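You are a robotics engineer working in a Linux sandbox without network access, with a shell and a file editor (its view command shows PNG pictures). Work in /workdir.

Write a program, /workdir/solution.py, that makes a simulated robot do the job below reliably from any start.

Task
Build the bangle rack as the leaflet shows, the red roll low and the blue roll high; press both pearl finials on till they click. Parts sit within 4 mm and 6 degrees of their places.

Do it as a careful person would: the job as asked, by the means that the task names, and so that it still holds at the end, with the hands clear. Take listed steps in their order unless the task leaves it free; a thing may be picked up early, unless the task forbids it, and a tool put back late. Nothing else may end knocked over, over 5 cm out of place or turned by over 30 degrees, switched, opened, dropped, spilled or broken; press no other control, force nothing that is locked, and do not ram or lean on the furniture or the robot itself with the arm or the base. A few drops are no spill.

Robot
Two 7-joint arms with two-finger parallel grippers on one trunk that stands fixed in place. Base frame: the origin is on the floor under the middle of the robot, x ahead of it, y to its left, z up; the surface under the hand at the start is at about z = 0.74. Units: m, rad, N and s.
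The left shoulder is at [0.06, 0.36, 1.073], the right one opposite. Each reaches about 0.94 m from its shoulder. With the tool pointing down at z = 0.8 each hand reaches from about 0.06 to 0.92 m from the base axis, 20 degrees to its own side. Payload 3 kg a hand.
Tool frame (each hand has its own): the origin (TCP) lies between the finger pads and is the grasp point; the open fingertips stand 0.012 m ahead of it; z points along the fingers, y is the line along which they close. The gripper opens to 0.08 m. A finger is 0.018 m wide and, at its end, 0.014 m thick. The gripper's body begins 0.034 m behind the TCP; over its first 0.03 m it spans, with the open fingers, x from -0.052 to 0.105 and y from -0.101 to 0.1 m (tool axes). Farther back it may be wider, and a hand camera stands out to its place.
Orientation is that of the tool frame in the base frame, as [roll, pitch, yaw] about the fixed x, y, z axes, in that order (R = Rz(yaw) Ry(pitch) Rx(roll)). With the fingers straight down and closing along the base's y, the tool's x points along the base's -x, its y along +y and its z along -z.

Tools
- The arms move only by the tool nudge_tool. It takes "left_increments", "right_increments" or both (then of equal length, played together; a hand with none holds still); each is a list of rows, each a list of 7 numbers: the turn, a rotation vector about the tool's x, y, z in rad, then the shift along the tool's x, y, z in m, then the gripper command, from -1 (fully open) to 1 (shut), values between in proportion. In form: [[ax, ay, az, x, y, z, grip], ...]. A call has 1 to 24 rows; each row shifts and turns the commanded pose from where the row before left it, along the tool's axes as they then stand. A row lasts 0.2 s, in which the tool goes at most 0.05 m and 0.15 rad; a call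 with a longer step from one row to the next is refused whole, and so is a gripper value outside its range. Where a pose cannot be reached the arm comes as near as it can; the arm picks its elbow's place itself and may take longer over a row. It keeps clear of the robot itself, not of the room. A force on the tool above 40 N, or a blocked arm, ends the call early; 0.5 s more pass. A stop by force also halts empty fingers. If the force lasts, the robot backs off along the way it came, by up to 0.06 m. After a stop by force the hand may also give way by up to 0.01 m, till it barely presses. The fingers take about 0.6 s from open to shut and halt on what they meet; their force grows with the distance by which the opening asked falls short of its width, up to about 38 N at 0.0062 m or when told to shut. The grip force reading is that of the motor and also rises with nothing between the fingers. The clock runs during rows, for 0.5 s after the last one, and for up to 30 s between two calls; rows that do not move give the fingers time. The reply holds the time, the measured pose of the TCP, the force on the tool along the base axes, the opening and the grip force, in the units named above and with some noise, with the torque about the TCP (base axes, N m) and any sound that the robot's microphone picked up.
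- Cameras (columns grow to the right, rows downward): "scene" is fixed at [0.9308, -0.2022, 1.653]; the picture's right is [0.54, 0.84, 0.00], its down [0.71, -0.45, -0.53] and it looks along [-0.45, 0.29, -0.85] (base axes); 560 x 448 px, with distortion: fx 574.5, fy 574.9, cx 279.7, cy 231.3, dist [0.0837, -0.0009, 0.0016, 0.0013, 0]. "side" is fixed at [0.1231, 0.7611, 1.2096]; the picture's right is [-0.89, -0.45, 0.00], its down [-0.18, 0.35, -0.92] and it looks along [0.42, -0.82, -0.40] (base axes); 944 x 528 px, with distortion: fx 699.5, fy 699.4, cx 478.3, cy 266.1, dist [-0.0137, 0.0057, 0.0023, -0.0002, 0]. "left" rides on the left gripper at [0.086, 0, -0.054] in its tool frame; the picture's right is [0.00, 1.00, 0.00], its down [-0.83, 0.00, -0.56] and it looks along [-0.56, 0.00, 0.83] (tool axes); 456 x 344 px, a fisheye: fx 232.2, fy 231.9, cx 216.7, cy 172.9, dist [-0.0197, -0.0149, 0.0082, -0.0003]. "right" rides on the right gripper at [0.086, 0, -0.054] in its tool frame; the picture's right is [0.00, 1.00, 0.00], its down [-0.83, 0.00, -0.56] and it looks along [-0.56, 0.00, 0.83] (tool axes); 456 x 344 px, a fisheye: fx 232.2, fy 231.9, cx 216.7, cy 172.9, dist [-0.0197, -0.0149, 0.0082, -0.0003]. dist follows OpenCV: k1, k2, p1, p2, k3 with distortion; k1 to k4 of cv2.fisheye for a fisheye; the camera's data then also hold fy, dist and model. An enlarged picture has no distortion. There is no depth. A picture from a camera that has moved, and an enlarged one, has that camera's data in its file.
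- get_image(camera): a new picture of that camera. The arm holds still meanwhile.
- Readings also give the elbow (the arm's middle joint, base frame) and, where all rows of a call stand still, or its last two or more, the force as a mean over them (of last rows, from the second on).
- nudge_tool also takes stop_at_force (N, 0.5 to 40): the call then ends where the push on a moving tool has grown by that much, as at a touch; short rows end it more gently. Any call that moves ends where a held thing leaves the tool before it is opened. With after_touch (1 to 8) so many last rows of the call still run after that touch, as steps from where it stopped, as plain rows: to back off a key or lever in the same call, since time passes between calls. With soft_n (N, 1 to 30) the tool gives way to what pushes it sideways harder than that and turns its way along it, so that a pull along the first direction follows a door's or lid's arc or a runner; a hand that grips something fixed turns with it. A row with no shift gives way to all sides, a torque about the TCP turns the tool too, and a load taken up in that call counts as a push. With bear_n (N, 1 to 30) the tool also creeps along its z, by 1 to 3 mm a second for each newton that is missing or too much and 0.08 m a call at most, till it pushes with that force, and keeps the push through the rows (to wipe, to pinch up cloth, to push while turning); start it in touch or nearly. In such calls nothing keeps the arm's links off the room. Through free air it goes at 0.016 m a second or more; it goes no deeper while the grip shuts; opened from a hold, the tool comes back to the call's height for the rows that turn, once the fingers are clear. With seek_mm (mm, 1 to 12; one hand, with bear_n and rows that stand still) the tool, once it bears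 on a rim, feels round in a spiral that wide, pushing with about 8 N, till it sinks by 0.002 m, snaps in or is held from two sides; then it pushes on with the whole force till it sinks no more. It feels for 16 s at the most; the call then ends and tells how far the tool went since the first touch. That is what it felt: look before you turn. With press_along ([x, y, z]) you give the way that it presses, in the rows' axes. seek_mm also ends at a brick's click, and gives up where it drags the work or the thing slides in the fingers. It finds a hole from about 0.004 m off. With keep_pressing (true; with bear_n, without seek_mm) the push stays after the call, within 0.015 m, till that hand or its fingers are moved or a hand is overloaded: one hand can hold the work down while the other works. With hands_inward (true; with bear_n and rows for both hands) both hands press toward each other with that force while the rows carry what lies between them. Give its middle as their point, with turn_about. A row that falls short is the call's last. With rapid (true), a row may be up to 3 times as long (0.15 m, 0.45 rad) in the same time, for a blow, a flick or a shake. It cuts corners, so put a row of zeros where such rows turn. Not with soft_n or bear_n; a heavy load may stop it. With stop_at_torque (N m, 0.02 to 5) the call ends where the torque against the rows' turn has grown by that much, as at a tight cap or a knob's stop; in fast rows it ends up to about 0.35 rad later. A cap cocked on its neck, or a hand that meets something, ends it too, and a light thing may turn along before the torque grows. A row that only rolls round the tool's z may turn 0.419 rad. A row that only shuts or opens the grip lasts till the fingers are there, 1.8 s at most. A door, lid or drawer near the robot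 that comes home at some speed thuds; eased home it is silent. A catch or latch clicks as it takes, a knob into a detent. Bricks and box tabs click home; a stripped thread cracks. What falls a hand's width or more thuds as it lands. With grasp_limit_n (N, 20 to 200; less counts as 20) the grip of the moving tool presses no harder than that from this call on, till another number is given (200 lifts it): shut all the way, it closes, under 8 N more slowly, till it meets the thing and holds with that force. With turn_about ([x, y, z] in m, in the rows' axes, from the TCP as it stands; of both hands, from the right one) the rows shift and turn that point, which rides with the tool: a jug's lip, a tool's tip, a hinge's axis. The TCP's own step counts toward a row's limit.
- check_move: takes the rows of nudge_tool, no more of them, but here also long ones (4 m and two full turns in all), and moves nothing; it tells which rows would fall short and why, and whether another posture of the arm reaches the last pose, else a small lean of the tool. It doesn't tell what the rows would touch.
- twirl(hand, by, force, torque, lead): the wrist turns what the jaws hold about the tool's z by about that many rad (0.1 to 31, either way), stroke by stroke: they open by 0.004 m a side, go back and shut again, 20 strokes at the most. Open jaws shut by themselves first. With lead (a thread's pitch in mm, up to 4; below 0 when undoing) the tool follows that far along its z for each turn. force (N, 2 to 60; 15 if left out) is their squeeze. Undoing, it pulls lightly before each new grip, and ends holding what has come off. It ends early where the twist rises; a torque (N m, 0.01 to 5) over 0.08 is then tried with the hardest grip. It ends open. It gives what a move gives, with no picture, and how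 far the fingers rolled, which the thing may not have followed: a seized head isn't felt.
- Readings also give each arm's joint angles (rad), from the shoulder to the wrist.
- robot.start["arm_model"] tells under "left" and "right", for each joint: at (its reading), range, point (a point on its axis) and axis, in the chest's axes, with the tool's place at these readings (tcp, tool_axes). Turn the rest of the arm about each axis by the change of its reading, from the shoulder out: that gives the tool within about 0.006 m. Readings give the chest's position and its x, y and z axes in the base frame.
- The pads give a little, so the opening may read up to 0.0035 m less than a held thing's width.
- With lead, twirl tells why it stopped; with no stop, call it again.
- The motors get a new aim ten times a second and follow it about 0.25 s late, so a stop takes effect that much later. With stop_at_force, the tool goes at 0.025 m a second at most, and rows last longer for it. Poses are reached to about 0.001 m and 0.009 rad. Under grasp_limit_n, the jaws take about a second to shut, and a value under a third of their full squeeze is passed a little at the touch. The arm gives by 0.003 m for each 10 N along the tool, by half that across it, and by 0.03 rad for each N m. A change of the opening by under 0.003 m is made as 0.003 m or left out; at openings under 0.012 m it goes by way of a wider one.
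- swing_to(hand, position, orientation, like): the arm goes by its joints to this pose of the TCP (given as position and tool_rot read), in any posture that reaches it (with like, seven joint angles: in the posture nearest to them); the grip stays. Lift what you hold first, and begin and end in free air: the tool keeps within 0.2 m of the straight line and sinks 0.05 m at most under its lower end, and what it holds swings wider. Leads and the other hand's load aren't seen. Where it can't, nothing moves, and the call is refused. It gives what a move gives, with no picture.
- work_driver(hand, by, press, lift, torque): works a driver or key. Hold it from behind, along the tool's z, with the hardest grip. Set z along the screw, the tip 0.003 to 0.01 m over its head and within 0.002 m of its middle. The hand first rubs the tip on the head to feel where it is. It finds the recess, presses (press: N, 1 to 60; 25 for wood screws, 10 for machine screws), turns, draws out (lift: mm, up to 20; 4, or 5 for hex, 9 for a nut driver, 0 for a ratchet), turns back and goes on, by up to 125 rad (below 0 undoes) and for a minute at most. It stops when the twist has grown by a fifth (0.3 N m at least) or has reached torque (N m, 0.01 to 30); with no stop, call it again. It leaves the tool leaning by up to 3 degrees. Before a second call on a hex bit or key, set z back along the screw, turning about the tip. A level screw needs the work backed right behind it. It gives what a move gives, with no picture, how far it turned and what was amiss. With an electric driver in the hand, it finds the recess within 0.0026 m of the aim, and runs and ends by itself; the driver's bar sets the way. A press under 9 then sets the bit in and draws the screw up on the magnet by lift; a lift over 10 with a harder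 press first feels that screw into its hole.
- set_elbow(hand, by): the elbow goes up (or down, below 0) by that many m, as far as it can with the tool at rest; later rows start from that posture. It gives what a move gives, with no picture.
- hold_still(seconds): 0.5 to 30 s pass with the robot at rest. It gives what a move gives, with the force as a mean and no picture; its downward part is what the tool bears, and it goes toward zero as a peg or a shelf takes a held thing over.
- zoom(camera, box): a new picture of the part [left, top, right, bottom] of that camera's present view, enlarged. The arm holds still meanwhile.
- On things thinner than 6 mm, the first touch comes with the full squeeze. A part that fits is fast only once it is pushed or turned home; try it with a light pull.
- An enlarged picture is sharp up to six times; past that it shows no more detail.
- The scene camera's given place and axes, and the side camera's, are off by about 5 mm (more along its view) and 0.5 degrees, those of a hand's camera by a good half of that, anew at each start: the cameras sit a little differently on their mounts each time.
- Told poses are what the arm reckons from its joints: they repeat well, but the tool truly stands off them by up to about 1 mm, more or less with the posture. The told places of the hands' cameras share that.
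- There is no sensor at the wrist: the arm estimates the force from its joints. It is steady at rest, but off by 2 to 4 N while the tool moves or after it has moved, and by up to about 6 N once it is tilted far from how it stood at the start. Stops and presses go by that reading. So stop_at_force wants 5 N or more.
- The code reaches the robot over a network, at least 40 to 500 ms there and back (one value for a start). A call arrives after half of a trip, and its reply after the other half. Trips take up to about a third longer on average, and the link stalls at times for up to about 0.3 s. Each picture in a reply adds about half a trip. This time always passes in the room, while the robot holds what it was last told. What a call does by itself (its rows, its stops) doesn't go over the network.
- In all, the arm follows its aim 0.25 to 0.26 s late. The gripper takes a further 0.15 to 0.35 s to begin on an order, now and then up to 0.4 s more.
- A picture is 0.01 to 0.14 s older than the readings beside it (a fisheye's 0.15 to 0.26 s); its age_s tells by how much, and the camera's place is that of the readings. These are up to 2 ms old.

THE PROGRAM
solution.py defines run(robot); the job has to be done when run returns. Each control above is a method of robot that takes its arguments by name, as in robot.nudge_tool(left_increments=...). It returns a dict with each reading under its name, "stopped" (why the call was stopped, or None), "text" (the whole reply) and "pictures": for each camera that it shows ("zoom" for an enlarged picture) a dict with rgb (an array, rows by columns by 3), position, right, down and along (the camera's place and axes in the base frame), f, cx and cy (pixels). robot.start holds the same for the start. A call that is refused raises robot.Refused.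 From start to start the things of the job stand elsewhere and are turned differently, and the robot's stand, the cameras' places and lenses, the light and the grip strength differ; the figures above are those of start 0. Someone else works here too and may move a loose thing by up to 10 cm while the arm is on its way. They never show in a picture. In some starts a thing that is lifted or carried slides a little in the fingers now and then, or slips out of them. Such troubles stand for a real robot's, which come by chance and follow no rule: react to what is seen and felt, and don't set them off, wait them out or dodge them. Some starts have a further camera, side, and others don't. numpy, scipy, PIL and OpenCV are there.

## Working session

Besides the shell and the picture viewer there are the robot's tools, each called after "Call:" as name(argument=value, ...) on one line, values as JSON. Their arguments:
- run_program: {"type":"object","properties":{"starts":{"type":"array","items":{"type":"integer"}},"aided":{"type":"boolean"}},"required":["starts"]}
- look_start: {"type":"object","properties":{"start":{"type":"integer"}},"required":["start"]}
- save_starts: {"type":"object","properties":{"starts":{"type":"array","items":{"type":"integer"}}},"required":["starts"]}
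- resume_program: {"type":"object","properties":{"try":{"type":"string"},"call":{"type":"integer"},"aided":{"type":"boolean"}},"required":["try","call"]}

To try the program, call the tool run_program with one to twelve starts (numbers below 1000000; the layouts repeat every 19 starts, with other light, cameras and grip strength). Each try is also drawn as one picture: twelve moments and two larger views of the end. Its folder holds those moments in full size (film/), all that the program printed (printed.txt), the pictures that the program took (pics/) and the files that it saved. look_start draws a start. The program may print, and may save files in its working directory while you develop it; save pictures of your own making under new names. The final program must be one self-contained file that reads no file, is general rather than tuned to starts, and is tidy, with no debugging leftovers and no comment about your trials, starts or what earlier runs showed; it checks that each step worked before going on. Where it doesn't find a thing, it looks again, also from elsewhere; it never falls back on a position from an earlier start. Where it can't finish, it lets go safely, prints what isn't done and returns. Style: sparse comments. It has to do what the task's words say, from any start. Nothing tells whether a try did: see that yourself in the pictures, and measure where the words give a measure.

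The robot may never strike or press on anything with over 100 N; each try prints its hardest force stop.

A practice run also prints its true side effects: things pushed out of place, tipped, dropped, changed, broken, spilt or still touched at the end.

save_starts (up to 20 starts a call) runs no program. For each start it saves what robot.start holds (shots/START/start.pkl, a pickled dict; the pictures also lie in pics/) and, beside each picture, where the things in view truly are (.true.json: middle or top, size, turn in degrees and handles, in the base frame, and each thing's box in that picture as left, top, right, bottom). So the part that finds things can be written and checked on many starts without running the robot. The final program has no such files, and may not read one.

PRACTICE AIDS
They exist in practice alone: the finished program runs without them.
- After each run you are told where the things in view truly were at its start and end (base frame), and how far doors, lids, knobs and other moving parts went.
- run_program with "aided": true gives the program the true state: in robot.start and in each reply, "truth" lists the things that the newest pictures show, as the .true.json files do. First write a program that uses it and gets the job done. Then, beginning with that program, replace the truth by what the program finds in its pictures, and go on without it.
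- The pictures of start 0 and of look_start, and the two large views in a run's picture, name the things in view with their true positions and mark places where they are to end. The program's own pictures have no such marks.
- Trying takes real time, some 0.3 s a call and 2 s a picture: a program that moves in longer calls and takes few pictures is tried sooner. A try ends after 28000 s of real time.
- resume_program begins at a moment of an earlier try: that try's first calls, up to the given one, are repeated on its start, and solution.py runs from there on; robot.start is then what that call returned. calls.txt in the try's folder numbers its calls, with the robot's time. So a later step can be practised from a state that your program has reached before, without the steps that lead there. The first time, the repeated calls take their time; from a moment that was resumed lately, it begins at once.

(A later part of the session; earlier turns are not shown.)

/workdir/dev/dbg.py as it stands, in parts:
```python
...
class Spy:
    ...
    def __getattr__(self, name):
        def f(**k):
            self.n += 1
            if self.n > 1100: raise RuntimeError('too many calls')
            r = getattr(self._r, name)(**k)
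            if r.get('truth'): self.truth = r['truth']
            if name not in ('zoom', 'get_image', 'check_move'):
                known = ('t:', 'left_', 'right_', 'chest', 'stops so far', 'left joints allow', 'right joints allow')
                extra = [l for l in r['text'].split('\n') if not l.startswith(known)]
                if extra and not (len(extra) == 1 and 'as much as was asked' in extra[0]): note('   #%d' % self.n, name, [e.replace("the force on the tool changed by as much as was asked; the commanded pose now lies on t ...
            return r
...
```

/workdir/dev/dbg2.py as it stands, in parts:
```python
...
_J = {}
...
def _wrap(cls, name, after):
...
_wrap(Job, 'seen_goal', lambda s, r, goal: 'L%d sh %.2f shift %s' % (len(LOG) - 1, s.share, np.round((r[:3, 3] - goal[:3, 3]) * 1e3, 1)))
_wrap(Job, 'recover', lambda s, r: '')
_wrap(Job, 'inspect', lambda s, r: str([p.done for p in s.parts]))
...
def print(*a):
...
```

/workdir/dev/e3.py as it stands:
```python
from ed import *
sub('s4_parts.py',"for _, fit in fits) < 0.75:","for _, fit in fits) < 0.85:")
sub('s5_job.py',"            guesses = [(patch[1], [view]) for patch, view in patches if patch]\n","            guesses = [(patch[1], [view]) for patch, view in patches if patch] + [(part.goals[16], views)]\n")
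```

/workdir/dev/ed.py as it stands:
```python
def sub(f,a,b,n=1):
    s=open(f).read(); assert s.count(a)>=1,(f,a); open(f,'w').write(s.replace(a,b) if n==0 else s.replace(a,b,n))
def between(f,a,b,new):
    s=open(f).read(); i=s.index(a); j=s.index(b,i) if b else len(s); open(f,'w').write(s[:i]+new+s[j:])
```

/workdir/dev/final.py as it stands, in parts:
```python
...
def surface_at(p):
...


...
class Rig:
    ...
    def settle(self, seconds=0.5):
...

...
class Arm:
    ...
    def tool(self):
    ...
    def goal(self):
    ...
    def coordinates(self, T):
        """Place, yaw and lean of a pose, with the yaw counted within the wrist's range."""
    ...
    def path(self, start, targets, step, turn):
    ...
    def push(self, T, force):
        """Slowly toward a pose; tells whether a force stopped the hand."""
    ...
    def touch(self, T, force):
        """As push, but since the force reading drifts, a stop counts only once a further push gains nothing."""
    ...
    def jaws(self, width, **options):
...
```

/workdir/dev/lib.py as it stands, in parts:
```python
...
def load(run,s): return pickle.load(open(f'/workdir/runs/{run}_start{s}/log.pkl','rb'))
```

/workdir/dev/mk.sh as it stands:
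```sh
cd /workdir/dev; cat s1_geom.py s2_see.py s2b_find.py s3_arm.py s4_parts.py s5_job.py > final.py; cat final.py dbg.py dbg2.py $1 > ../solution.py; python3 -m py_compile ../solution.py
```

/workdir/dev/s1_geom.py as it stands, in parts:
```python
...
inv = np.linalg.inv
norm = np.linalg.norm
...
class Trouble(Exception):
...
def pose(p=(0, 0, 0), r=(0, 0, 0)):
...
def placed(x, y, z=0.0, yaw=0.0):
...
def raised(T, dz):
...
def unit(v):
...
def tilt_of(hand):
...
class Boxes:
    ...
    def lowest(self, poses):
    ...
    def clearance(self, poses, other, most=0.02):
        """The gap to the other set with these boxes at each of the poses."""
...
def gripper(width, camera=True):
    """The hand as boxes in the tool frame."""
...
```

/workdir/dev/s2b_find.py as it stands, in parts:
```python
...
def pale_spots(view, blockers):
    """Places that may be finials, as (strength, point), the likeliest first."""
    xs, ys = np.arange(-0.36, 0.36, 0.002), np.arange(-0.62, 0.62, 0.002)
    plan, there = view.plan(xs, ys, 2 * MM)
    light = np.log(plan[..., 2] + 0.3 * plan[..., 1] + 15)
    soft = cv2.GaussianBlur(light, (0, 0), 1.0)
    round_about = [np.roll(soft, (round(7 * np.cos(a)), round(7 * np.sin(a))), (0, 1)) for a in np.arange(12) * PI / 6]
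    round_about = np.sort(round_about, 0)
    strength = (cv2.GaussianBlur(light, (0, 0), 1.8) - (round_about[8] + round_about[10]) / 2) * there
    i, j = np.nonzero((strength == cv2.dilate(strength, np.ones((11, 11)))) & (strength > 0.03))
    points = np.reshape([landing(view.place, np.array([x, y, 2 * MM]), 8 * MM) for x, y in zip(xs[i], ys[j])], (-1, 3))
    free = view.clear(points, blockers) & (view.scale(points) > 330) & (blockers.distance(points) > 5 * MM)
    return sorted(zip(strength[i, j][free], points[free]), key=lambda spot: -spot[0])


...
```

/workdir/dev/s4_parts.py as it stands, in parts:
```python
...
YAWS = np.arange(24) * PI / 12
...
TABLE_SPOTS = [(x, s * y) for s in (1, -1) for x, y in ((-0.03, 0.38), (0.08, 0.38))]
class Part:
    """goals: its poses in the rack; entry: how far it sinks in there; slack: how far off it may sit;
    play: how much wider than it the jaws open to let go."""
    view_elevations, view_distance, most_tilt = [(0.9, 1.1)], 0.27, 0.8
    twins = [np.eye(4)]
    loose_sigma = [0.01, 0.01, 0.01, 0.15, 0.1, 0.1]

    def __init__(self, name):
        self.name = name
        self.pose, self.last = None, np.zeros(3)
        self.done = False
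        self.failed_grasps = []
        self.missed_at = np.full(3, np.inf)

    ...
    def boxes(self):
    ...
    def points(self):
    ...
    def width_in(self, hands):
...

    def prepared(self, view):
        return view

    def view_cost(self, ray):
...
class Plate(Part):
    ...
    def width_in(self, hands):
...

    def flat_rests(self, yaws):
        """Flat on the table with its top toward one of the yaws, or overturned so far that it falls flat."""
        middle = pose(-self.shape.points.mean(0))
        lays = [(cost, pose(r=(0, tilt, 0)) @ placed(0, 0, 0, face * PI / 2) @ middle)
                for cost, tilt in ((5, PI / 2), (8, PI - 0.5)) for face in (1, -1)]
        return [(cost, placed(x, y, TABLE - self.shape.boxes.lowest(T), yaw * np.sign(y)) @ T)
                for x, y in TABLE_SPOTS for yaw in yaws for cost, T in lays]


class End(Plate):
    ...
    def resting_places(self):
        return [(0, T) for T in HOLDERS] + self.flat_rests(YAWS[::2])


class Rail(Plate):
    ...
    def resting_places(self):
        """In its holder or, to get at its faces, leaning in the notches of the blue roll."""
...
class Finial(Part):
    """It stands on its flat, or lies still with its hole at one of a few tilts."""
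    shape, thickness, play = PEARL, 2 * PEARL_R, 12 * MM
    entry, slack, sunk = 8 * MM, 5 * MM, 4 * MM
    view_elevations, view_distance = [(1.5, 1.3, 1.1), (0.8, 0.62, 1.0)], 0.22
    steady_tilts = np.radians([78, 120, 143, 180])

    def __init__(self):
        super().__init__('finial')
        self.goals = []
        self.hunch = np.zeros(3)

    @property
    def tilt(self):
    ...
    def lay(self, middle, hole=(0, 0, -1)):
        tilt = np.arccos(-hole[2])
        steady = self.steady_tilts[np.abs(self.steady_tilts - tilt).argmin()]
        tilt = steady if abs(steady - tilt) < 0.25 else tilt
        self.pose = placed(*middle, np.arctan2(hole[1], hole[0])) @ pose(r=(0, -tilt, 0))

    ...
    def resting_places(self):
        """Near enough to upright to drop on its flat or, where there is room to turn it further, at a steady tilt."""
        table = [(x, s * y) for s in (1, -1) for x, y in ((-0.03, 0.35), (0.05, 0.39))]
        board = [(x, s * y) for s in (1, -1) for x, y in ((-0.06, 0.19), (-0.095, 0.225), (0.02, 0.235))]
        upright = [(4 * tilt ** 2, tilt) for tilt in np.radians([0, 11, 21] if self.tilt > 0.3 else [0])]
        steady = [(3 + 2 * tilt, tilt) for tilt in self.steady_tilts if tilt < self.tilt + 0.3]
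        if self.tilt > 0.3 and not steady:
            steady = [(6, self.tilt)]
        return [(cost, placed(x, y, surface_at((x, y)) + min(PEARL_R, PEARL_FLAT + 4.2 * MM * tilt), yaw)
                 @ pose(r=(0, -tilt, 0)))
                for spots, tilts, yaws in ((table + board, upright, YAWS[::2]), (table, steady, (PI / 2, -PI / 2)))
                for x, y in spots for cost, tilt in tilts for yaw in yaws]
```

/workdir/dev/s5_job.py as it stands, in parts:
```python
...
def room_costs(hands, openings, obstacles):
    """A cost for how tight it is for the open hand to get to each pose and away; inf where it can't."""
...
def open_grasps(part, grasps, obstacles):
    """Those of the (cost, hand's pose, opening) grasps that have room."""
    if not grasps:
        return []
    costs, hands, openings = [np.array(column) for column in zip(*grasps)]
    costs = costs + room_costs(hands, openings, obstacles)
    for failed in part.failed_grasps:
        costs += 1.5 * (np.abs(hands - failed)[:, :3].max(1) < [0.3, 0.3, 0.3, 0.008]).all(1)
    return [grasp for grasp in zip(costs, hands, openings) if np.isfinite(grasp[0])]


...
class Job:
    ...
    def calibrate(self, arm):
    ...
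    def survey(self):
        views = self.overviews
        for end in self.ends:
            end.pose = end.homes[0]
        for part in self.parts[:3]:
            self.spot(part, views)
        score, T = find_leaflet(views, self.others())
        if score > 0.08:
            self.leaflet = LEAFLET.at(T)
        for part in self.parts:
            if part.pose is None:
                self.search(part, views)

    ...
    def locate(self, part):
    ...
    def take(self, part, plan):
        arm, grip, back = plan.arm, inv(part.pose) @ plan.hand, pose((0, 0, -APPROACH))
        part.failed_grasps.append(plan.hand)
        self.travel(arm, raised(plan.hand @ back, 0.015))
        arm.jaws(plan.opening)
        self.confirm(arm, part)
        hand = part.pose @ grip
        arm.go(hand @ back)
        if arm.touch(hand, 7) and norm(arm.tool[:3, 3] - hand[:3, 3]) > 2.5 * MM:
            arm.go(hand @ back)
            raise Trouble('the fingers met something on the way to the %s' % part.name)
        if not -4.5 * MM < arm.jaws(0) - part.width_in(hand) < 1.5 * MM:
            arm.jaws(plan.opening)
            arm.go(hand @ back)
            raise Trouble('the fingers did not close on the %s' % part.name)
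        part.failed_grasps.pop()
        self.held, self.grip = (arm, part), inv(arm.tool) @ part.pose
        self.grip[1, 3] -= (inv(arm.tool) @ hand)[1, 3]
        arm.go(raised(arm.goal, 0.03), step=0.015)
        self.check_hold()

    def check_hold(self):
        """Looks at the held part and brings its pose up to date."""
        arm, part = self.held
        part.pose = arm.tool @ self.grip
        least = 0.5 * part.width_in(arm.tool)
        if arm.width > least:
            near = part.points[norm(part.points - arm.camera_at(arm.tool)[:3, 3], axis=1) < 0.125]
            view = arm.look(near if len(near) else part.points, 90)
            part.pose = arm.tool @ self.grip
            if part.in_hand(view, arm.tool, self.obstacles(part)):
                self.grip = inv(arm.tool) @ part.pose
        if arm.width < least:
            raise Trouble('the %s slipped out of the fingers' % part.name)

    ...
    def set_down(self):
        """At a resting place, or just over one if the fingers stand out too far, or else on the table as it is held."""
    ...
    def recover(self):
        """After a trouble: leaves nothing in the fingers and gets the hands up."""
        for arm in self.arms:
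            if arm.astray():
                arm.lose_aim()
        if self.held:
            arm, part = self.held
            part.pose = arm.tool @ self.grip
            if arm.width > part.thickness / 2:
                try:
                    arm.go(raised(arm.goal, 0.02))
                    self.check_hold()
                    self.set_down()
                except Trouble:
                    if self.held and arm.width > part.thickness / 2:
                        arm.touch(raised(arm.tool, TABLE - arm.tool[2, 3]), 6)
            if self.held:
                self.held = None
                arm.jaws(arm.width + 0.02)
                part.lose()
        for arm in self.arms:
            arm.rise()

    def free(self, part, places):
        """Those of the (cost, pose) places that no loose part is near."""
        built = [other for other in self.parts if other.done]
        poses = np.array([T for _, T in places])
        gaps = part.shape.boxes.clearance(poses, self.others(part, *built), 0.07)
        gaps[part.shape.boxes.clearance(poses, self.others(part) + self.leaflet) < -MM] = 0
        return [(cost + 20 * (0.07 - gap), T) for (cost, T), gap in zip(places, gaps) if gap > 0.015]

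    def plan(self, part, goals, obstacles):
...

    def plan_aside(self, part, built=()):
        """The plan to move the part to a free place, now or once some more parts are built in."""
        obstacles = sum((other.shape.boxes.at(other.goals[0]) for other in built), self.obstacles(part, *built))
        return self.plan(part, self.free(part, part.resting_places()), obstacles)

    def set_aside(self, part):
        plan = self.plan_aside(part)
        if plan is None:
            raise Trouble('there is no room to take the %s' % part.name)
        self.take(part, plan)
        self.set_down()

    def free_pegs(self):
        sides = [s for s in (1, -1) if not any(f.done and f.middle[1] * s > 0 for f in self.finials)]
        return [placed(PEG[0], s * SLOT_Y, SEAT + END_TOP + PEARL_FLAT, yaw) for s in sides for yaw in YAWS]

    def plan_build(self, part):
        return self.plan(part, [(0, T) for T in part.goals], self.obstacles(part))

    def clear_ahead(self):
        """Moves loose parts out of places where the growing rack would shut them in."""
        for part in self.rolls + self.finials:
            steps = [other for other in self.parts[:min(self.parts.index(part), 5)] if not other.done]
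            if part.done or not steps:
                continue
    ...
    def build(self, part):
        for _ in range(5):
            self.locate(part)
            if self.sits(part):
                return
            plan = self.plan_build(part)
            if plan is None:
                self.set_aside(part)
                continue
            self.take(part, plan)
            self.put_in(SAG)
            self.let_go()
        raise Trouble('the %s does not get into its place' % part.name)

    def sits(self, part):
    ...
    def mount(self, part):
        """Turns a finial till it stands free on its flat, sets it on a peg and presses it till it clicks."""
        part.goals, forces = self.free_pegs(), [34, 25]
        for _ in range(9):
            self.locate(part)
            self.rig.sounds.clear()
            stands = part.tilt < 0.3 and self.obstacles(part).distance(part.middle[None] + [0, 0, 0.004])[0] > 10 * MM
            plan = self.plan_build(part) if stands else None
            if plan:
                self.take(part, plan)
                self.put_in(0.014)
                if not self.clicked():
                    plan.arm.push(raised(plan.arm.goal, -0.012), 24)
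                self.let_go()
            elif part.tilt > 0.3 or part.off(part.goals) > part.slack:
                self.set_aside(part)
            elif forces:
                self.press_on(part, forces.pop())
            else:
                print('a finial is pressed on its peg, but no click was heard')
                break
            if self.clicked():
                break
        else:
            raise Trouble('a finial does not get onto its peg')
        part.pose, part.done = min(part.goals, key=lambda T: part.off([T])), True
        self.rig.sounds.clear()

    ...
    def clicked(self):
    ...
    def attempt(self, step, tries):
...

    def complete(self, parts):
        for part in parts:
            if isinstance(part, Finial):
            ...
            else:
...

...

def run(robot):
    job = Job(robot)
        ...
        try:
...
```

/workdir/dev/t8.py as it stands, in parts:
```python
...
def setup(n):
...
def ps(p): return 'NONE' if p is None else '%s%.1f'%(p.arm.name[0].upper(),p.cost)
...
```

View /workdir/dev/v.png

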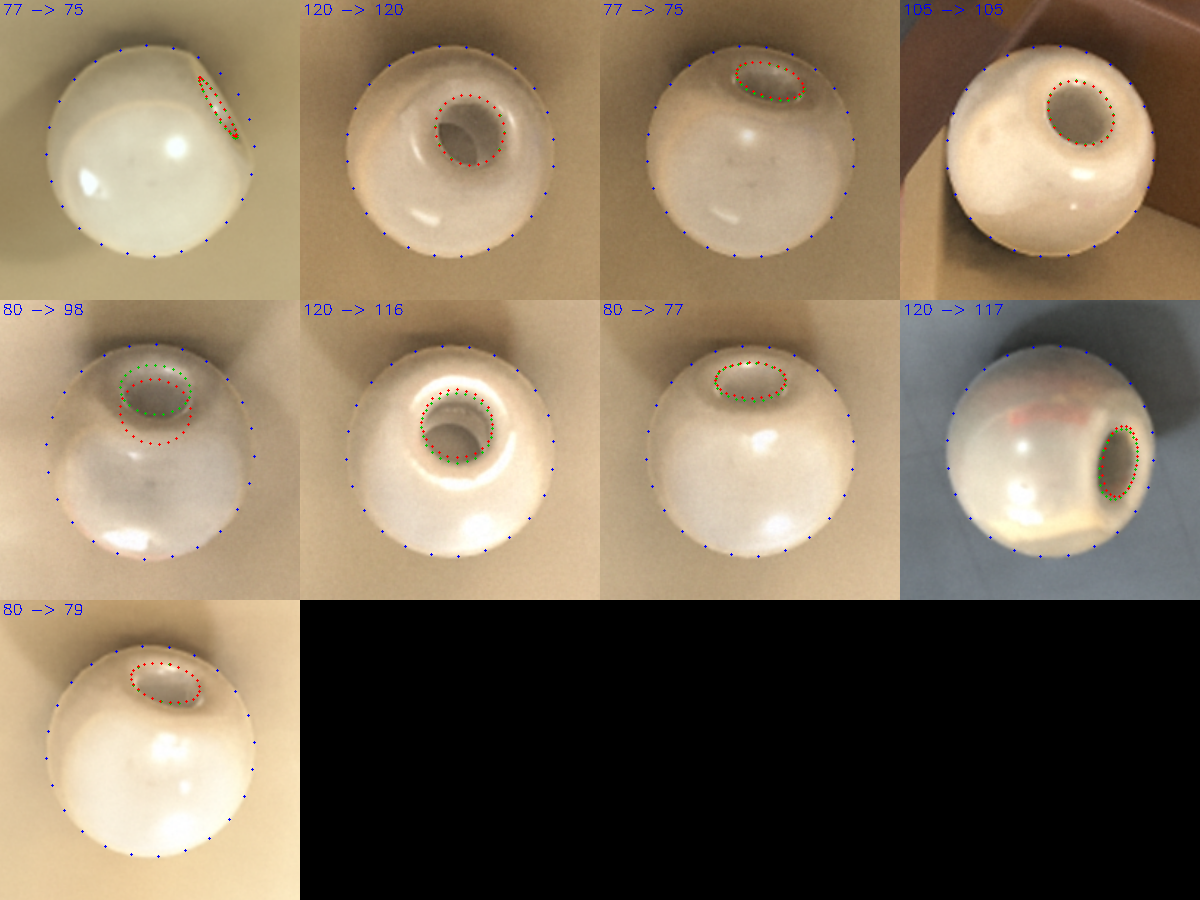

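```bash
cd /workdir/dev; cat > e1.py <<'EOF'
from ed import *
p='s4_parts.py'; j='s5_job.py'
sub(p,'''        tilt = np.arccos(-hole[2])
        steady = self.steady_tilts[np.abs(self.steady_tilts - tilt).argmin()]
        tilt = steady if abs(steady - tilt) < 0.25 else tilt
''','''        """The hole is darkest toward its top, so it seems to face a little higher than it does."""
        tilt = self.steady_tilts[np.abs(self.steady_tilts + 0.1 - np.arccos(-hole[2])).argmin()]
''')
sub(p,"steady_tilts = np.radians([78, 120, 143, 180])","steady_tilts = np.radians([0, 78, 120, 143, 180])\n    pinch = 14 * MM  # jaws told to shut would shoot a slipping ball away")
sub(p,'''        steady = [(3 + 2 * tilt, tilt) for tilt in self.steady_tilts if tilt < self.tilt + 0.3]
        if self.tilt > 0.3 and not steady:
            steady = [(6, self.tilt)]
''','''        steady = [(3 + 2 * tilt, tilt) for tilt in self.steady_tilts[1:] if tilt < self.tilt + 0.3]
''')
sub(p,'''    play: how much wider than it the jaws open to let go."""
    view_elevations, view_distance, most_tilt = [(0.9, 1.1)], 0.27, 0.8
''','''    pinch: the opening asked to hold it; play: how much wider than it the jaws open to let go."""
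    view_elevations, view_distance, most_tilt, pinch = [(0.9, 1.1)], 0.27, 0.8, 0.0
''')
sub(p,'''    def prepared(self, view):
        return view
''','''    def held_by(self, arm):
        return arm.width > max(self.thickness / 2, self.pinch + MM)

    def prepared(self, view):
        return view
''')
sub(j,'''        if not -4.5 * MM < arm.jaws(0) - part.width_in(hand) < 1.5 * MM:
''','''        if not (-4.5 * MM < arm.jaws(part.pinch) - part.width_in(hand) < 1.5 * MM and part.held_by(arm)):
''')
sub(j,'''        least = 0.5 * part.width_in(arm.tool)
        if arm.width > least:
''','''        if part.held_by(arm):
''')
sub(j,"        if arm.width < least:\n","        if not part.held_by(arm):\n")
sub(j,"            if arm.width > part.thickness / 2:\n","            if part.held_by(arm):\n")
sub(j,"if self.held and arm.width > part.thickness / 2:","if self.held and part.held_by(arm):")
sub(j,'''                if not self.clicked():
                    plan.arm.push(''','''                if not self.clicked():
                    plan.arm.jaws(0)
                    plan.arm.push(''')
sub(j,'''    costs = costs + room_costs(hands, openings, obstacles)
''','''    costs, widths = costs + room_costs(hands, openings, obstacles), part.width_in(hands)
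    for width in set(widths):
        i = np.flatnonzero((widths == width) & np.isfinite(costs))
        costs[i] += np.where(gripper(width).clearance(hands[i], obstacles, 2 * MM) > -0.6 * MM, 0, np.inf)
''')
sub(j,'''    def plan_aside(self, part, built=()):
        """The plan to move the part to a free place, now or once some more parts are built in."""
        obstacles = sum((other.shape.boxes.at(other.goals[0]) for other in built), self.obstacles(part, *built))
''','''    def plan_aside(self, part, built=(), gone=()):
        """The plan to move the part to a free place, now or once some parts are built in or taken away."""
        obstacles = sum((other.shape.boxes.at(other.goals[0]) for other in built), self.obstacles(part, *built, *gone))
''')
sub(j,'''        plan = self.plan_aside(part)
        if plan is None:
            raise Trouble('there is no room to take the %s' % part.name)
        self.take(part, plan)
        self.set_down()
''','''        plan = self.plan_aside(part)
        if plan is None:
            return self.make_room(part)
        self.take(part, plan)
        part.done = False
        self.set_down()

    def make_room(self, part):
        """Moves a loose part that is in the way, or else takes the last part off a rack that shuts this one in."""
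        loose = [other for other in self.parts if other is not part and other.pose is not None and not other.done]
        built = [other for other in self.parts[4::-1] if other is not part and other.done]
        for gone in [[other] for other in loose] + [built[:count + 1] for count in range(len(built))]:
            if self.plan_aside(part, gone=gone) and self.plan_aside(gone[0]):
                self.locate(gone[0])
                self.set_aside(gone[0])
                return self.locate(gone[0])
        raise Trouble('there is no room to take the %s' % part.name)
''')
between(j,"    def complete(self, parts):","def run(robot):",'''    def step(self, part):
        if isinstance(part, Finial):
            self.attempt(lambda: self.mount(part), 6)
        else:
            self.attempt(self.clear_ahead, 4)
            self.attempt(lambda: self.build(part), 6)

    def run(self):
        self.attempt(self.find_board, 2)
        for arm in self.arms:
            self.attempt(lambda: self.calibrate(arm), 3)
        self.attempt(self.survey, 3)
        for _ in range(24):
            part = next((part for part in self.parts if not part.done), None)
            if part is None:
                return
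            self.step(part)
            if all(part.done for part in self.parts):
                self.attempt(self.inspect, 2)


''')
EOF
python3 e1.py; sed -n '/def clear_ahead/,/def press_on/p' s5_job.py | head -5
```

```text
    def clear_ahead(self):
        """Moves loose parts out of places where the growing rack would shut them in."""
        for part in self.rolls + self.finials:
            steps = [other for other in self.parts[:min(self.parts.index(part), 5)] if not other.done]
            if part.done or not steps:
```

```bash
cd /workdir/dev; cat > e2.py <<'EOF'
from ed import *
j='s5_job.py'
between(j,"    def set_aside(self, part):","    def free_pegs",'''    def in_the_way(self, part):
        """What has to go for the part to be taken: a loose part, or the last ones of a rack that shuts it in."""
        loose = [other for other in self.parts if other is not part and other.pose is not None and not other.done]
        built = [other for other in self.parts[4::-1] if other is not part and other.done]
        choices = [[other] for other in loose] + [built[:count + 1] for count in range(len(built))]
        return next((gone for gone in choices if self.plan_aside(part, gone=gone) and self.plan_aside(gone[0])), [])

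    def set_aside(self, part, make_room=True):
        plan = self.plan_aside(part)
        if plan is None and make_room:
            for other in self.in_the_way(part):
                self.locate(other)
                self.set_aside(other, False)
                self.locate(other)
            self.locate(part)
            plan = self.plan_aside(part)
        if plan is None:
            raise Trouble('there is no room to take the %s' % part.name)
        part.done = False
        self.take(part, plan)
        self.set_down()

''')
between(j,"    def step(self, part):","def run(robot):",'''    def next_part(self):
        return next((part for part in self.parts if not part.done), None)

    def complete(self):
        for part in islice(iter(self.next_part, None), 20):
            if isinstance(part, Finial):
                self.attempt(lambda: self.mount(part), 6)
            else:
                self.attempt(self.clear_ahead, 4)
                self.attempt(lambda: self.build(part), 6)

    def run(self):
        self.attempt(self.find_board, 2)
        for arm in self.arms:
            self.attempt(lambda: self.calibrate(arm), 3)
        self.attempt(self.survey, 3)
        self.complete()
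        self.attempt(self.inspect, 2)
        self.complete()


''')
sub(j,'''        for _ in range(5):
            self.locate(part)
            if self.sits(part):
''','''        for _ in range(5):
            if part is not self.next_part():
                return
            self.locate(part)
            if self.sits(part):
''')
sub(j,'''        for _ in range(9):
            self.locate(part)
''','''        for _ in range(9):
            if part is not self.next_part():
                return
            self.locate(part)
''')
sub(j,'''        for part in self.parts:
            before = part.pose
            if not (view''','''        for part in self.parts[2:]:
            before = part.pose
            if not (view''')
sub('s2b_find.py',"xs, ys = np.arange(-0.36, 0.36, 0.002)","xs, ys = np.arange(-0.31, 0.36, 0.002)")
sub('dbg2.py',"_wrap(Job, 'recover'","_wrap(Job, 'build', lambda s, r, part: '%s done %s' % (part.name, part.done))\n_wrap(Job, 'mount', lambda s, r, part: 'done %s' % part.done)\n_wrap(Job, 'in_the_way', lambda s, r, part: str([p.name for p in r]))\n_wrap(Job, 'recover'")
EOF
python3 e2.py; sh mk.sh; cat t8.py; python3 - <<'EOF'
import json,glob
for n in range(19):
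    t=json.load(open(glob.glob(f'/workdir/shots/{n}/**/*scene.true.json',recursive=True)[0]))
    t=t if isinstance(t,list) else t.get('things',t)
    P=[x for x in t if x['name']=='rack plinth'][0]['centre']
    print(n,P,[[round((a-b)*1e3) for a,b in zip(x['centre'][:2],P)]+[x['tilt']] for x in t if x['name']=='pearl finial'])
EOF
```

```text
# offline planner test on the 19 layouts, from truth
from lib import *
def setup(n):
    job=Job(FakeRobot(n)); tr=[]
    for f in glob.glob(f'/workdir/shots/{n}/**/*.true.json',recursive=True):
        d=json.load(open(f)); tr+= d if isinstance(d,list) else d['things']
    P=np.array([t for t in tr if t['name']=='rack plinth'][0]['centre'])-[0,0,.011]
    for a in job.arms: a.eye.board=pose(P); a.parked=True
    def uniq(name):
        o=[]
        for t in tr:
            c=np.array(t['centre'])-P
            if t['name']==name and all(norm(c-x[0])>.01 for x in o): o.append((c,np.radians(t['yaw']),t['tilt']))
        return sorted(o,key=lambda x:-x[0][1])
    job.ends[0].pose=HOLDERS[0]; job.ends[1].pose=HOLDERS[3]; job.rail.pose=Rail.homes[0]
    for r,(c,y,_) in zip(job.rolls,uniq('bangle roll')): r.pose=placed(*c,y)
    for r,(c,y,t) in zip(job.finials,uniq('pearl finial')):
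        t=np.radians(t if t>30 else 0); r.lay((c[0],c[1],surface_at(c)+(0.009 if t else 0.0075)),np.array([np.sin(t)*np.cos(y),np.sin(t)*np.sin(y),-np.cos(t)]))
    lf=uniq('bangle rack leaflet')
    if lf: c,y,_=lf[0]; job.leaflet=LEAFLET.at(placed(c[0],c[1],TABLE,y+PI/2)@pose((-0.095,0,0)))
    return job
def ps(p): return 'NONE' if p is None else '%s%.1f'%(p.arm.name[0].upper(),p.cost)
def simulate(job):
    out=[]
    def set_aside(part):
        p=job.plan_aside(part)
        if p is None: raise Trouble('no room '+part.name)
        part.pose=p.goal
        s='[%s>%s%s'%(part.name[:3],ps(p),np.round(p.goal[:2,3]*1e3).astype(int))
        if isinstance(part,Finial):
            s+='t%.0f'%np.degrees(part.tilt)
            if part.tilt<.5: part.lay(part.middle)
        out.append(s+']')
    job.set_aside=set_aside; job.locate=lambda part:None
    try:
        for part in job.parts:
            if part.pose is None: out.append('?'); continue
            if isinstance(part,Finial):
                part.goals=job.free_pegs()
                for _ in range(8):
                    stands = part.tilt < 0.3 and job.obstacles(part).distance(part.middle[None] + [0, 0, 0.004])[0] > 10 * MM
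                    p=job.plan_build(part) if stands else None
                    if p: break
                    job.set_aside(part)
            else:
                job.clear_ahead(); p=job.plan_build(part)
            out.append(part.name[:3]+':'+ps(p)); part.pose=part.goals[0] if p is None else p.goal; part.done=True
    except Trouble as e: out.append('TROUBLE %s'%e)
    return out
if __name__=='__main__':
  for n in [int(a) for a in sys.argv[1:]] or range(19):
    job=setup(n); t0=time.time(); print(n,*simulate(job),round(time.time()-t0,1),flush=True)
0 [0.538, 0.04, 0.763] [[-151, -7, 0], [-135, -46, 0]]
1 [0.538, 0.04, 0.763] [[126, 196, 0], [-178, 85, 77]]
2 [0.488, -0.01, 0.763] [[-165, 62, 120], [25, -294, 0]]
3 [0.538, -0.06, 0.763] [[-117, 130, 0], [4, -278, 0]]
4 [0.438, 0.04, 0.763] [[-114, 219, 0], [-94, -123, 0]]
5 [0.488, -0.01, 0.763] [[1, 181, 0], [114, -52, 0]]
6 [0.588, 0.04, 0.763] [[-129, 238, 0], [-164, -255, 120]]
7 [0.488, 0.04, 0.763] [[-124, -153, 0], [124, -176, 0]]
8 [0.638, -0.06, 0.763] [[-138, 16, 0], [127, -192, 0]]
9 [0.538, 0.04, 0.763] [[-131, -132, 0], [-7, -217, 0]]
10 [0.588, -0.06, 0.763] [[-139, 193, 0], [-125, -122, 0]]
11 [0.488, -0.01, 0.763] [[3, 306, 143], [-57, -174, 0]]
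12 [0.438, 0.04, 0.763] [[103, 37, 0], [-194, -164, 120]]
13 [0.588, -0.06, 0.763] [[118, 28, 0], [67, -277, 0]]
14 [0.538, -0.06, 0.763] [[-135, 64, 0], [-116, -120, 0]]
15 [0.638, -0.06, 0.763] [[82, 321, 120], [110, -101, 0]]
16 [0.538, 0.04, 0.763] [[8, 291, 0], [67, 124, 0]]
17 [0.638, 0.04, 0.763] [[149, 88, 15], [122, -33, 0]]
18 [0.488, 0.04, 0.763] [[165, 153, 143], [-64, 186, 0]]
```

```bash
cd /workdir/dev; cat > t39.py <<'EOF'
from t8 import *
rng=np.random.default_rng(int(sys.argv[2]))
def flatten(part):
    T=part.pose; n=T[:3,1]*np.sign(T[2,1]); 
    if abs(T[2,1])<0.6: return
    ax=np.cross(n,[0,0,1]); m=part.middle; R=pose(r=unit(ax)*np.arcsin(min(1,norm(ax))))
    part.pose=pose(m)@R@pose(-m)@T; part.pose=raised(part.pose,TABLE-part.shape.boxes.lowest(part.pose))
for trial in range(int(sys.argv[3])):
    n=rng.integers(19); job=setup(n); k=int(sys.argv[1]) if sys.argv[1]!='e' else rng.integers(2)
    job.leaflet=LEAFLET.at(placed(0.2,0,TABLE))
    for p in job.parts[:k]: p.pose=p.goals[0]; p.done=True
    part=job.parts[k]
    while True:
        x,y=(rng.uniform(-.08,.1),part.side*rng.uniform(0.0,.25)) if k<2 else (rng.uniform(-.2,.05),rng.uniform(-.05,.05))
        yaw=rng.uniform(-PI,PI) if k<2 else PI/2+rng.normal()*0.3
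        face=rng.choice([1,-1])
        T=placed(x,y,0,yaw)@pose(r=(face*PI/2,0,0))@pose(-part.shape.points.mean(0))
        T=raised(T,surface_at((x,y))-part.shape.boxes.lowest(T))
        if part.shape.boxes.clearance(T,job.obstacles(part))>-0.5*MM: break
    part.pose=T; out=[]; t0=time.time()
    for _ in range(5):
        p=job.plan_build(part)
        if p: out.append('BUILD '+ps(p)+' w%.0f tilt %.2f'%(p.opening*1e3,tilt_of(p.goal@inv(part.pose)@p.hand))); break
        p=job.plan_aside(part)
        if p is None: out.append('NONE'); break
        put=p.goal@inv(part.pose)@p.hand
        part.pose=p.goal; out.append('%s w%.0f>%s up%s tilt%.2f'%(ps(p),p.opening*1e3,np.round(part.middle*1e3).astype(int),np.round(p.goal[:3,2],1),tilt_of(put))); flatten(part)
    print(n,part.name,np.round([x*1e3,y*1e3]),'top',np.round(T[:2,2],1),'f',face,'|',' ; '.join(out),round(time.time()-t0),flush=True)
EOF
(python3 t39.py e 1 16 > o0.txt & python3 t39.py 2 1 12 > o1.txt; wait); cat o0.txt o1.txt
```

```text
8 right end [19. -7.] top [-1. -0.] f -1 | NONE 0
10 right end [ 62. -76.] top [-0.3 -1. ] f 1 | R4.4 w72>[  31 -150   68] up[0. 0. 1.] tilt1.32 ; BUILD R0.9 w30 tilt 0.20 0
18 left end [-7. 51.] top [-1.  -0.1] f 1 | BUILD L4.3 w72 tilt 1.32 0
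14 left end [64. 48.] top [-0.5  0.9] f 1 | BUILD L5.5 w72 tilt 0.87 0
16 right end [-29. -54.] top [-0.8  0.6] f -1 | R9.0 w72>[  80 -380   -8] up[-0.5  0.9  0. ] tilt0.00 ; BUILD R6.9 w72 tilt 1.32 0
16 right end [ 39. -61.] top [-1.  -0.1] f -1 | BUILD R5.1 w72 tilt 0.87 0
16 left end [70. 16.] top [0.9 0.5] f 1 | BUILD L3.1 w72 tilt 1.32 0
3 left end [-9.  1.] top [1.  0.1] f -1 | BUILD R4.0 w72 tilt 0.87 0
8 right end [ 34. -95.] top [ 1.  -0.2] f 1 | R3.9 w72>[  31 -150   68] up[0. 0. 1.] tilt1.32 ; BUILD R0.9 w30 tilt 0.20 0
9 right end [-23. -78.] top [ 0.5 -0.9] f 1 | L4.7 w72>[ 49 150  68] up[0. 0. 1.] tilt1.07 ; BUILD L1.6 w30 tilt 0.00 0
18 right end [  8. -53.] top [-0.7  0.7] f 1 | R4.1 w72>[  31 -150   68] up[0. 0. 1.] tilt1.32 ; BUILD R0.8 w30 tilt 0.20 0
17 right end [ 61. -74.] top [-1.  -0.1] f -1 | BUILD R4.3 w72 tilt 1.07 0
9 right end [ -9. -58.] top [0.8 0.5] f 1 | R8.6 w72>[  80 -380   -8] up[0.9 0.5 0. ] tilt0.00 ; R8.3 w72>[  80 -380   -8] up[0.9 0.5 0. ] tilt0.25 ; R8.3 w72>[  80 -380   -8] up[0.9 0.5 0. ] tilt0.25 ; R8.3 w72>[  80 -380   -8] up[0.9 0.5 0. ] tilt0.25 ; R8.3 w72>[  80 -380   -8] up[0.9 0.5 0. ] tilt0.25 1
11 left end [-24.  99.] top [-0.4 -0.9] f -1 | R9.4 w72>[  80 -380   -8] up[-0.5 -0.9  0. ] tilt0.00 ; BUILD R5.1 w72 tilt 0.87 0
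18 left end [-11.  95.] top [-0.  1.] f -1 | L5.3 w72>[ 31 150  68] up[0. 0. 1.] tilt1.32 ; BUILD L1.0 w30 tilt 0.20 0
0 left end [-0. 52.] top [-0.6 -0.8] f -1 | L4.3 w72>[ 31 150  68] up[0. 0. 1.] tilt0.87 ; BUILD L0.9 w30 tilt 0.20 0
8 tie rail [-184.   33.] top [-1.   0.2] f -1 | L8.4 w44>[ 45 -12 136] up[0.3 0.  0.9] tilt1.25 ; BUILD R0.6 w20 tilt 0.00 0
2 tie rail [-64. -30.] top [ 0.9 -0.4] f 1 | NONE 0
4 tie rail [-136.  -43.] top [-1. -0.] f -1 | R9.8 w44>[ 45  12 136] up[0.3 0.  0.9] tilt1.23 ; BUILD L0.6 w20 tilt 0.00 0
14 tie rail [-181.   46.] top [ 1.  -0.3] f 1 | L6.5 w44>[ 45  12 136] up[0.3 0.  0.9] tilt1.25 ; BUILD R0.6 w20 tilt 0.00 0
10 tie rail [-164.   22.] top [ 1.  -0.1] f 1 | NONE 0
2 tie rail [-194.  -38.] top [-1.  -0.2] f -1 | R8.9 w44>[  80 -380  -10] up[-0.9  0.5  0. ] tilt0.40 ; R7.2 w44>[ 45 -12 136] up[0.3 0.  0.9] tilt1.25 ; BUILD L0.6 w20 tilt 0.00 1
2 tie rail [-183.  -42.] top [ 1.  -0.1] f 1 | R6.1 w44>[ 45 -12 136] up[0.3 0.  0.9] tilt1.25 ; BUILD R0.6 w20 tilt 0.00 0
15 tie rail [-188.   18.] top [1.  0.3] f 1 | L6.3 w44>[ 45  12 136] up[0.3 0.  0.9] tilt1.25 ; BUILD R0.6 w20 tilt 0.00 0
7 tie rail [-199.  -34.] top [ 1.  -0.2] f 1 | R6.2 w44>[ 45 -12 136] up[0.3 0.  0.9] tilt1.25 ; BUILD R0.6 w20 tilt 0.00 0
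7 tie rail [-195.  -21.] top [ 1.  -0.2] f 1 | R6.2 w44>[ 45 -12 136] up[0.3 0.  0.9] tilt1.25 ; BUILD R0.6 w20 tilt 0.00 0
0 tie rail [-178.   33.] top [1.  0.1] f 1 | R8.5 w44>[ 45 -12 136] up[0.3 0.  0.9] tilt1.25 ; BUILD R0.6 w20 tilt 0.00 0
6 tie rail [ -2. -18.] top [-0.5  0.9] f -1 | NONE 0
```

```bash
cd /workdir/dev; cat > t40.py <<'EOF'
from t8 import *
k=int(sys.argv[1])
for spot in [(-0.03,0.38),(0.08,0.38)]:
  for face in (1,-1):
    row=[]
    for yaw in YAWS[::2]:
        cs=[]
        for n in (4,8,17,3):
          for s in (1,-1):
            job=setup(n); job.leaflet=LEAFLET.at(placed(0.2,0,TABLE))
            for p in job.parts[3:]: p.pose=None
            for p in job.parts[:k]: p.pose=p.goals[0]; p.done=True
            part=job.parts[k]
            T=pose(r=(0,PI/2,0))@placed(0,0,0,face*s*PI/2)@pose(-part.shape.points.mean(0))
            part.pose=placed(spot[0],spot[1]*s,TABLE-part.shape.boxes.lowest(T),yaw*s)@T
            p=job.plan_build(part) or job.plan(part,job.free(part,[r for r in part.resting_places() if r[0]<4]),job.obstacles(part))
            cs.append(p.cost if p else 99)
        row.append('%d:%.0f/%d'%(round(np.degrees(yaw)),np.median(cs),sum(c==99 for c in cs)))
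    print(spot,face,' '.join(row),flush=True)
EOF
(python3 t40.py 1 > o0.txt & python3 t40.py 2 > o1.txt; wait); cat o0.txt o1.txt
```

```text
(-0.03, 0.38) 1 0:4/0 30:4/0 60:4/0 90:5/0 120:5/1 150:5/2 180:5/2 210:99/8 240:7/0 270:4/0 300:4/0 330:4/0
(-0.03, 0.38) -1 0:4/0 30:4/0 60:4/0 90:5/0 120:5/0 150:5/2 180:5/2 210:5/2 240:4/2 270:4/0 300:7/0 330:99/8
(0.08, 0.38) 1 0:4/0 30:4/0 60:4/0 90:5/0 120:5/0 150:5/1 180:5/0 210:99/8 240:7/0 270:4/0 300:4/0 330:4/0
(0.08, 0.38) -1 0:4/0 30:4/0 60:4/0 90:5/0 120:5/0 150:5/1 180:5/1 210:5/1 240:4/0 270:4/0 300:7/0 330:99/8
(-0.03, 0.38) 1 0:6/3 30:6/3 60:6/3 90:6/3 120:7/3 150:7/3 180:7/3 210:53/4 240:99/5 270:54/4 300:53/4 330:99/5
(-0.03, 0.38) -1 0:6/3 30:6/3 60:6/3 90:6/3 120:7/3 150:7/3 180:7/3 210:53/4 240:99/5 270:54/4 300:53/4 330:99/5
(0.08, 0.38) 1 0:6/3 30:6/3 60:6/3 90:6/3 120:7/3 150:7/3 180:7/3 210:7/3 240:99/5 270:8/3 300:7/3 330:6/3
(0.08, 0.38) -1 0:6/3 30:6/3 60:6/3 90:6/3 120:7/3 150:7/3 180:7/3 210:7/3 240:99/5 270:8/3 300:7/3 330:6/3
```

```bash
cd /workdir/dev; python3 - <<'EOF'
from ed import *
p='s4_parts.py'
sub(p,'''    def flat_rests(self, yaws):
        """Flat on the table with its top toward one of the yaws, or overturned so far that it falls flat."""''','''    def flat_rests(self):
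        """Flat on the table, turned so that it can be stood up, or overturned so far that it falls flat."""''')
sub(p,"for x, y in TABLE_SPOTS for yaw in yaws for cost, T in lays]","for x, y in TABLE_SPOTS for yaw in YAWS[:9:2] for cost, T in lays]")
sub(p,"self.flat_rests(YAWS[::2])","self.flat_rests()",0)
EOF
cat > t41.py <<'EOF'
from t8 import *
k=2
for n in (4,8,17,3,2):
  for s in (1,-1):
    job=setup(n); job.leaflet=LEAFLET.at(placed(0.2,0,TABLE))
    for p in job.parts[3:]: p.pose=None
    for p in job.parts[:k]: p.pose=p.goals[0]; p.done=True
    part=job.parts[k]
    T=pose(r=(0,PI/2,0))@placed(0,0,0,s*PI/2)@pose(-part.shape.points.mean(0))
    part.pose=placed(0.08,0.38*s,TABLE-part.shape.boxes.lowest(T),0.5*s)@T
    p=job.plan(part,job.free(part,[r for r in part.resting_places() if r[0]<4]),job.obstacles(part))
    print(n,s,ps(p),p and np.round(p.arm.coordinates(p.goal@inv(part.pose)@p.hand),2))
EOF
python3 t41.py
```

```text
4 1 L6.3 [ 0.03  0.01  0.14 -1.29  1.24  0.18]
4 -1 R6.3 [ 0.03 -0.01  0.14  1.29 -1.24  0.18]
8 1 L6.3 [ 0.03  0.01  0.14 -1.29  1.24  0.18]
8 -1 NONE None
17 1 NONE None
17 -1 R6.3 [ 0.03 -0.01  0.14  1.29 -1.24  0.18]
3 1 L6.4 [ 0.03  0.01  0.14 -1.29  1.24  0.18]
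3 -1 NONE None
2 1 L6.3 [ 0.03  0.01  0.14 -1.29  1.24  0.18]
2 -1 R6.3 [ 0.03 -0.01  0.14  1.29 -1.24  0.18]
```

```bash
cd /workdir/dev; python3 - <<'EOF'
from ed import *
j='s5_job.py'; p='s4_parts.py'
sub(p,"        self.failed_grasps = []\n","        self.failed_grasps, self.rests = [], []\n")
sub(j,'''        """Those of the (cost, pose) places that no loose part is near."""''','''        """Those of the (cost, pose) places that no loose part is near; one that was tried before costs more."""''')
sub(j,'''        return [(cost + 20 * (0.07 - gap), T) for (cost, T), gap in zip(places, gaps) if gap > 0.015]
''','''        costs = np.array([cost for cost, _ in places]) + 20 * (0.07 - gaps)
        for rest in part.rests:
            costs += 2 * (norm(poses[:, :3, 3] - rest[:3, 3], axis=1) < 0.05) * (np.abs(poses[:, 2, 2] - rest[2, 2]) < 0.01)
        return [(cost, T) for cost, T, gap in zip(costs, poses, gaps) if gap > 0.015]
''')
sub(j,'''        self.check_hold()
        arm.touch(raised(goal @ inv(self.grip), -0.002), 5)
''','''        part.rests.append(goal)
        self.check_hold()
        arm.touch(raised(goal @ inv(self.grip), -0.002), 5)
''')
EOF
cat > drop.py <<'EOF'
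_carry = Job.carry
def _carry2(self, arm, part, T, vias):
    if 'drops' not in _J:
        rng = np.random.default_rng(int(abs(self.rig.robot.start['left_position'][0] * 1e4 + self.rig.robot.start['right_position'][1] * 1e5)) + SEED)
        _J['drops'] = {int(rng.choice(g)): rng.uniform(0.45, 1.0) for g in GROUPS}
    k = self.parts.index(part)
    if k in _J['drops'] and abs(T[1, 3]) < 0.12 and abs(T[0, 3]) < 0.1:
        f = _J['drops'].pop(k)
        go = arm.go
        def partial(*targets, **o):
            poses = arm.path(arm.goal, targets, 0.025, 0.12)
            arm.go = go
            go(*poses[:max(1, int(round(len(poses) * f)))], **o)
            hold = arm.squeeze
            arm.jaws(arm.width + 0.005); self.rig.settle(); arm.jaws((1 - hold) * 0.04)
            raise Trouble('FORCED DROP %s f%.2f at %s' % (part.name, f, np.round(arm.tool[:3, 3] * 1e3)))
        arm.go = partial
    return _carry(self, arm, part, T, vias)
Job.carry = _carry2
EOF
(echo "SEED, GROUPS = 0, [[0, 1, 1, 2, 2], [3, 4, 5, 6]]"; cat drop.py) > extra.py; sed -i 's/self.n > 1100/self.n > 1500/' dbg.py; sh mk.sh extra.py; python3 t8.py 0 8 17
```

```text
0 lef:L0.4 rig:R0.8 tie:R0.6 red:L1.3 blu:R0.6 fin:R2.3 fin:L0.5 20.1
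8 lef:L0.2 rig:R0.9 tie:R0.6 red:L1.2 blu:R0.5 fin:L0.3 fin:R0.2 9.2
17 [fin>R0.7[  20 -235]t0] lef:L0.2 rig:R0.8 tie:L0.6 red:L1.2 blu:R0.7 TROUBLE no room finial 27.5
```

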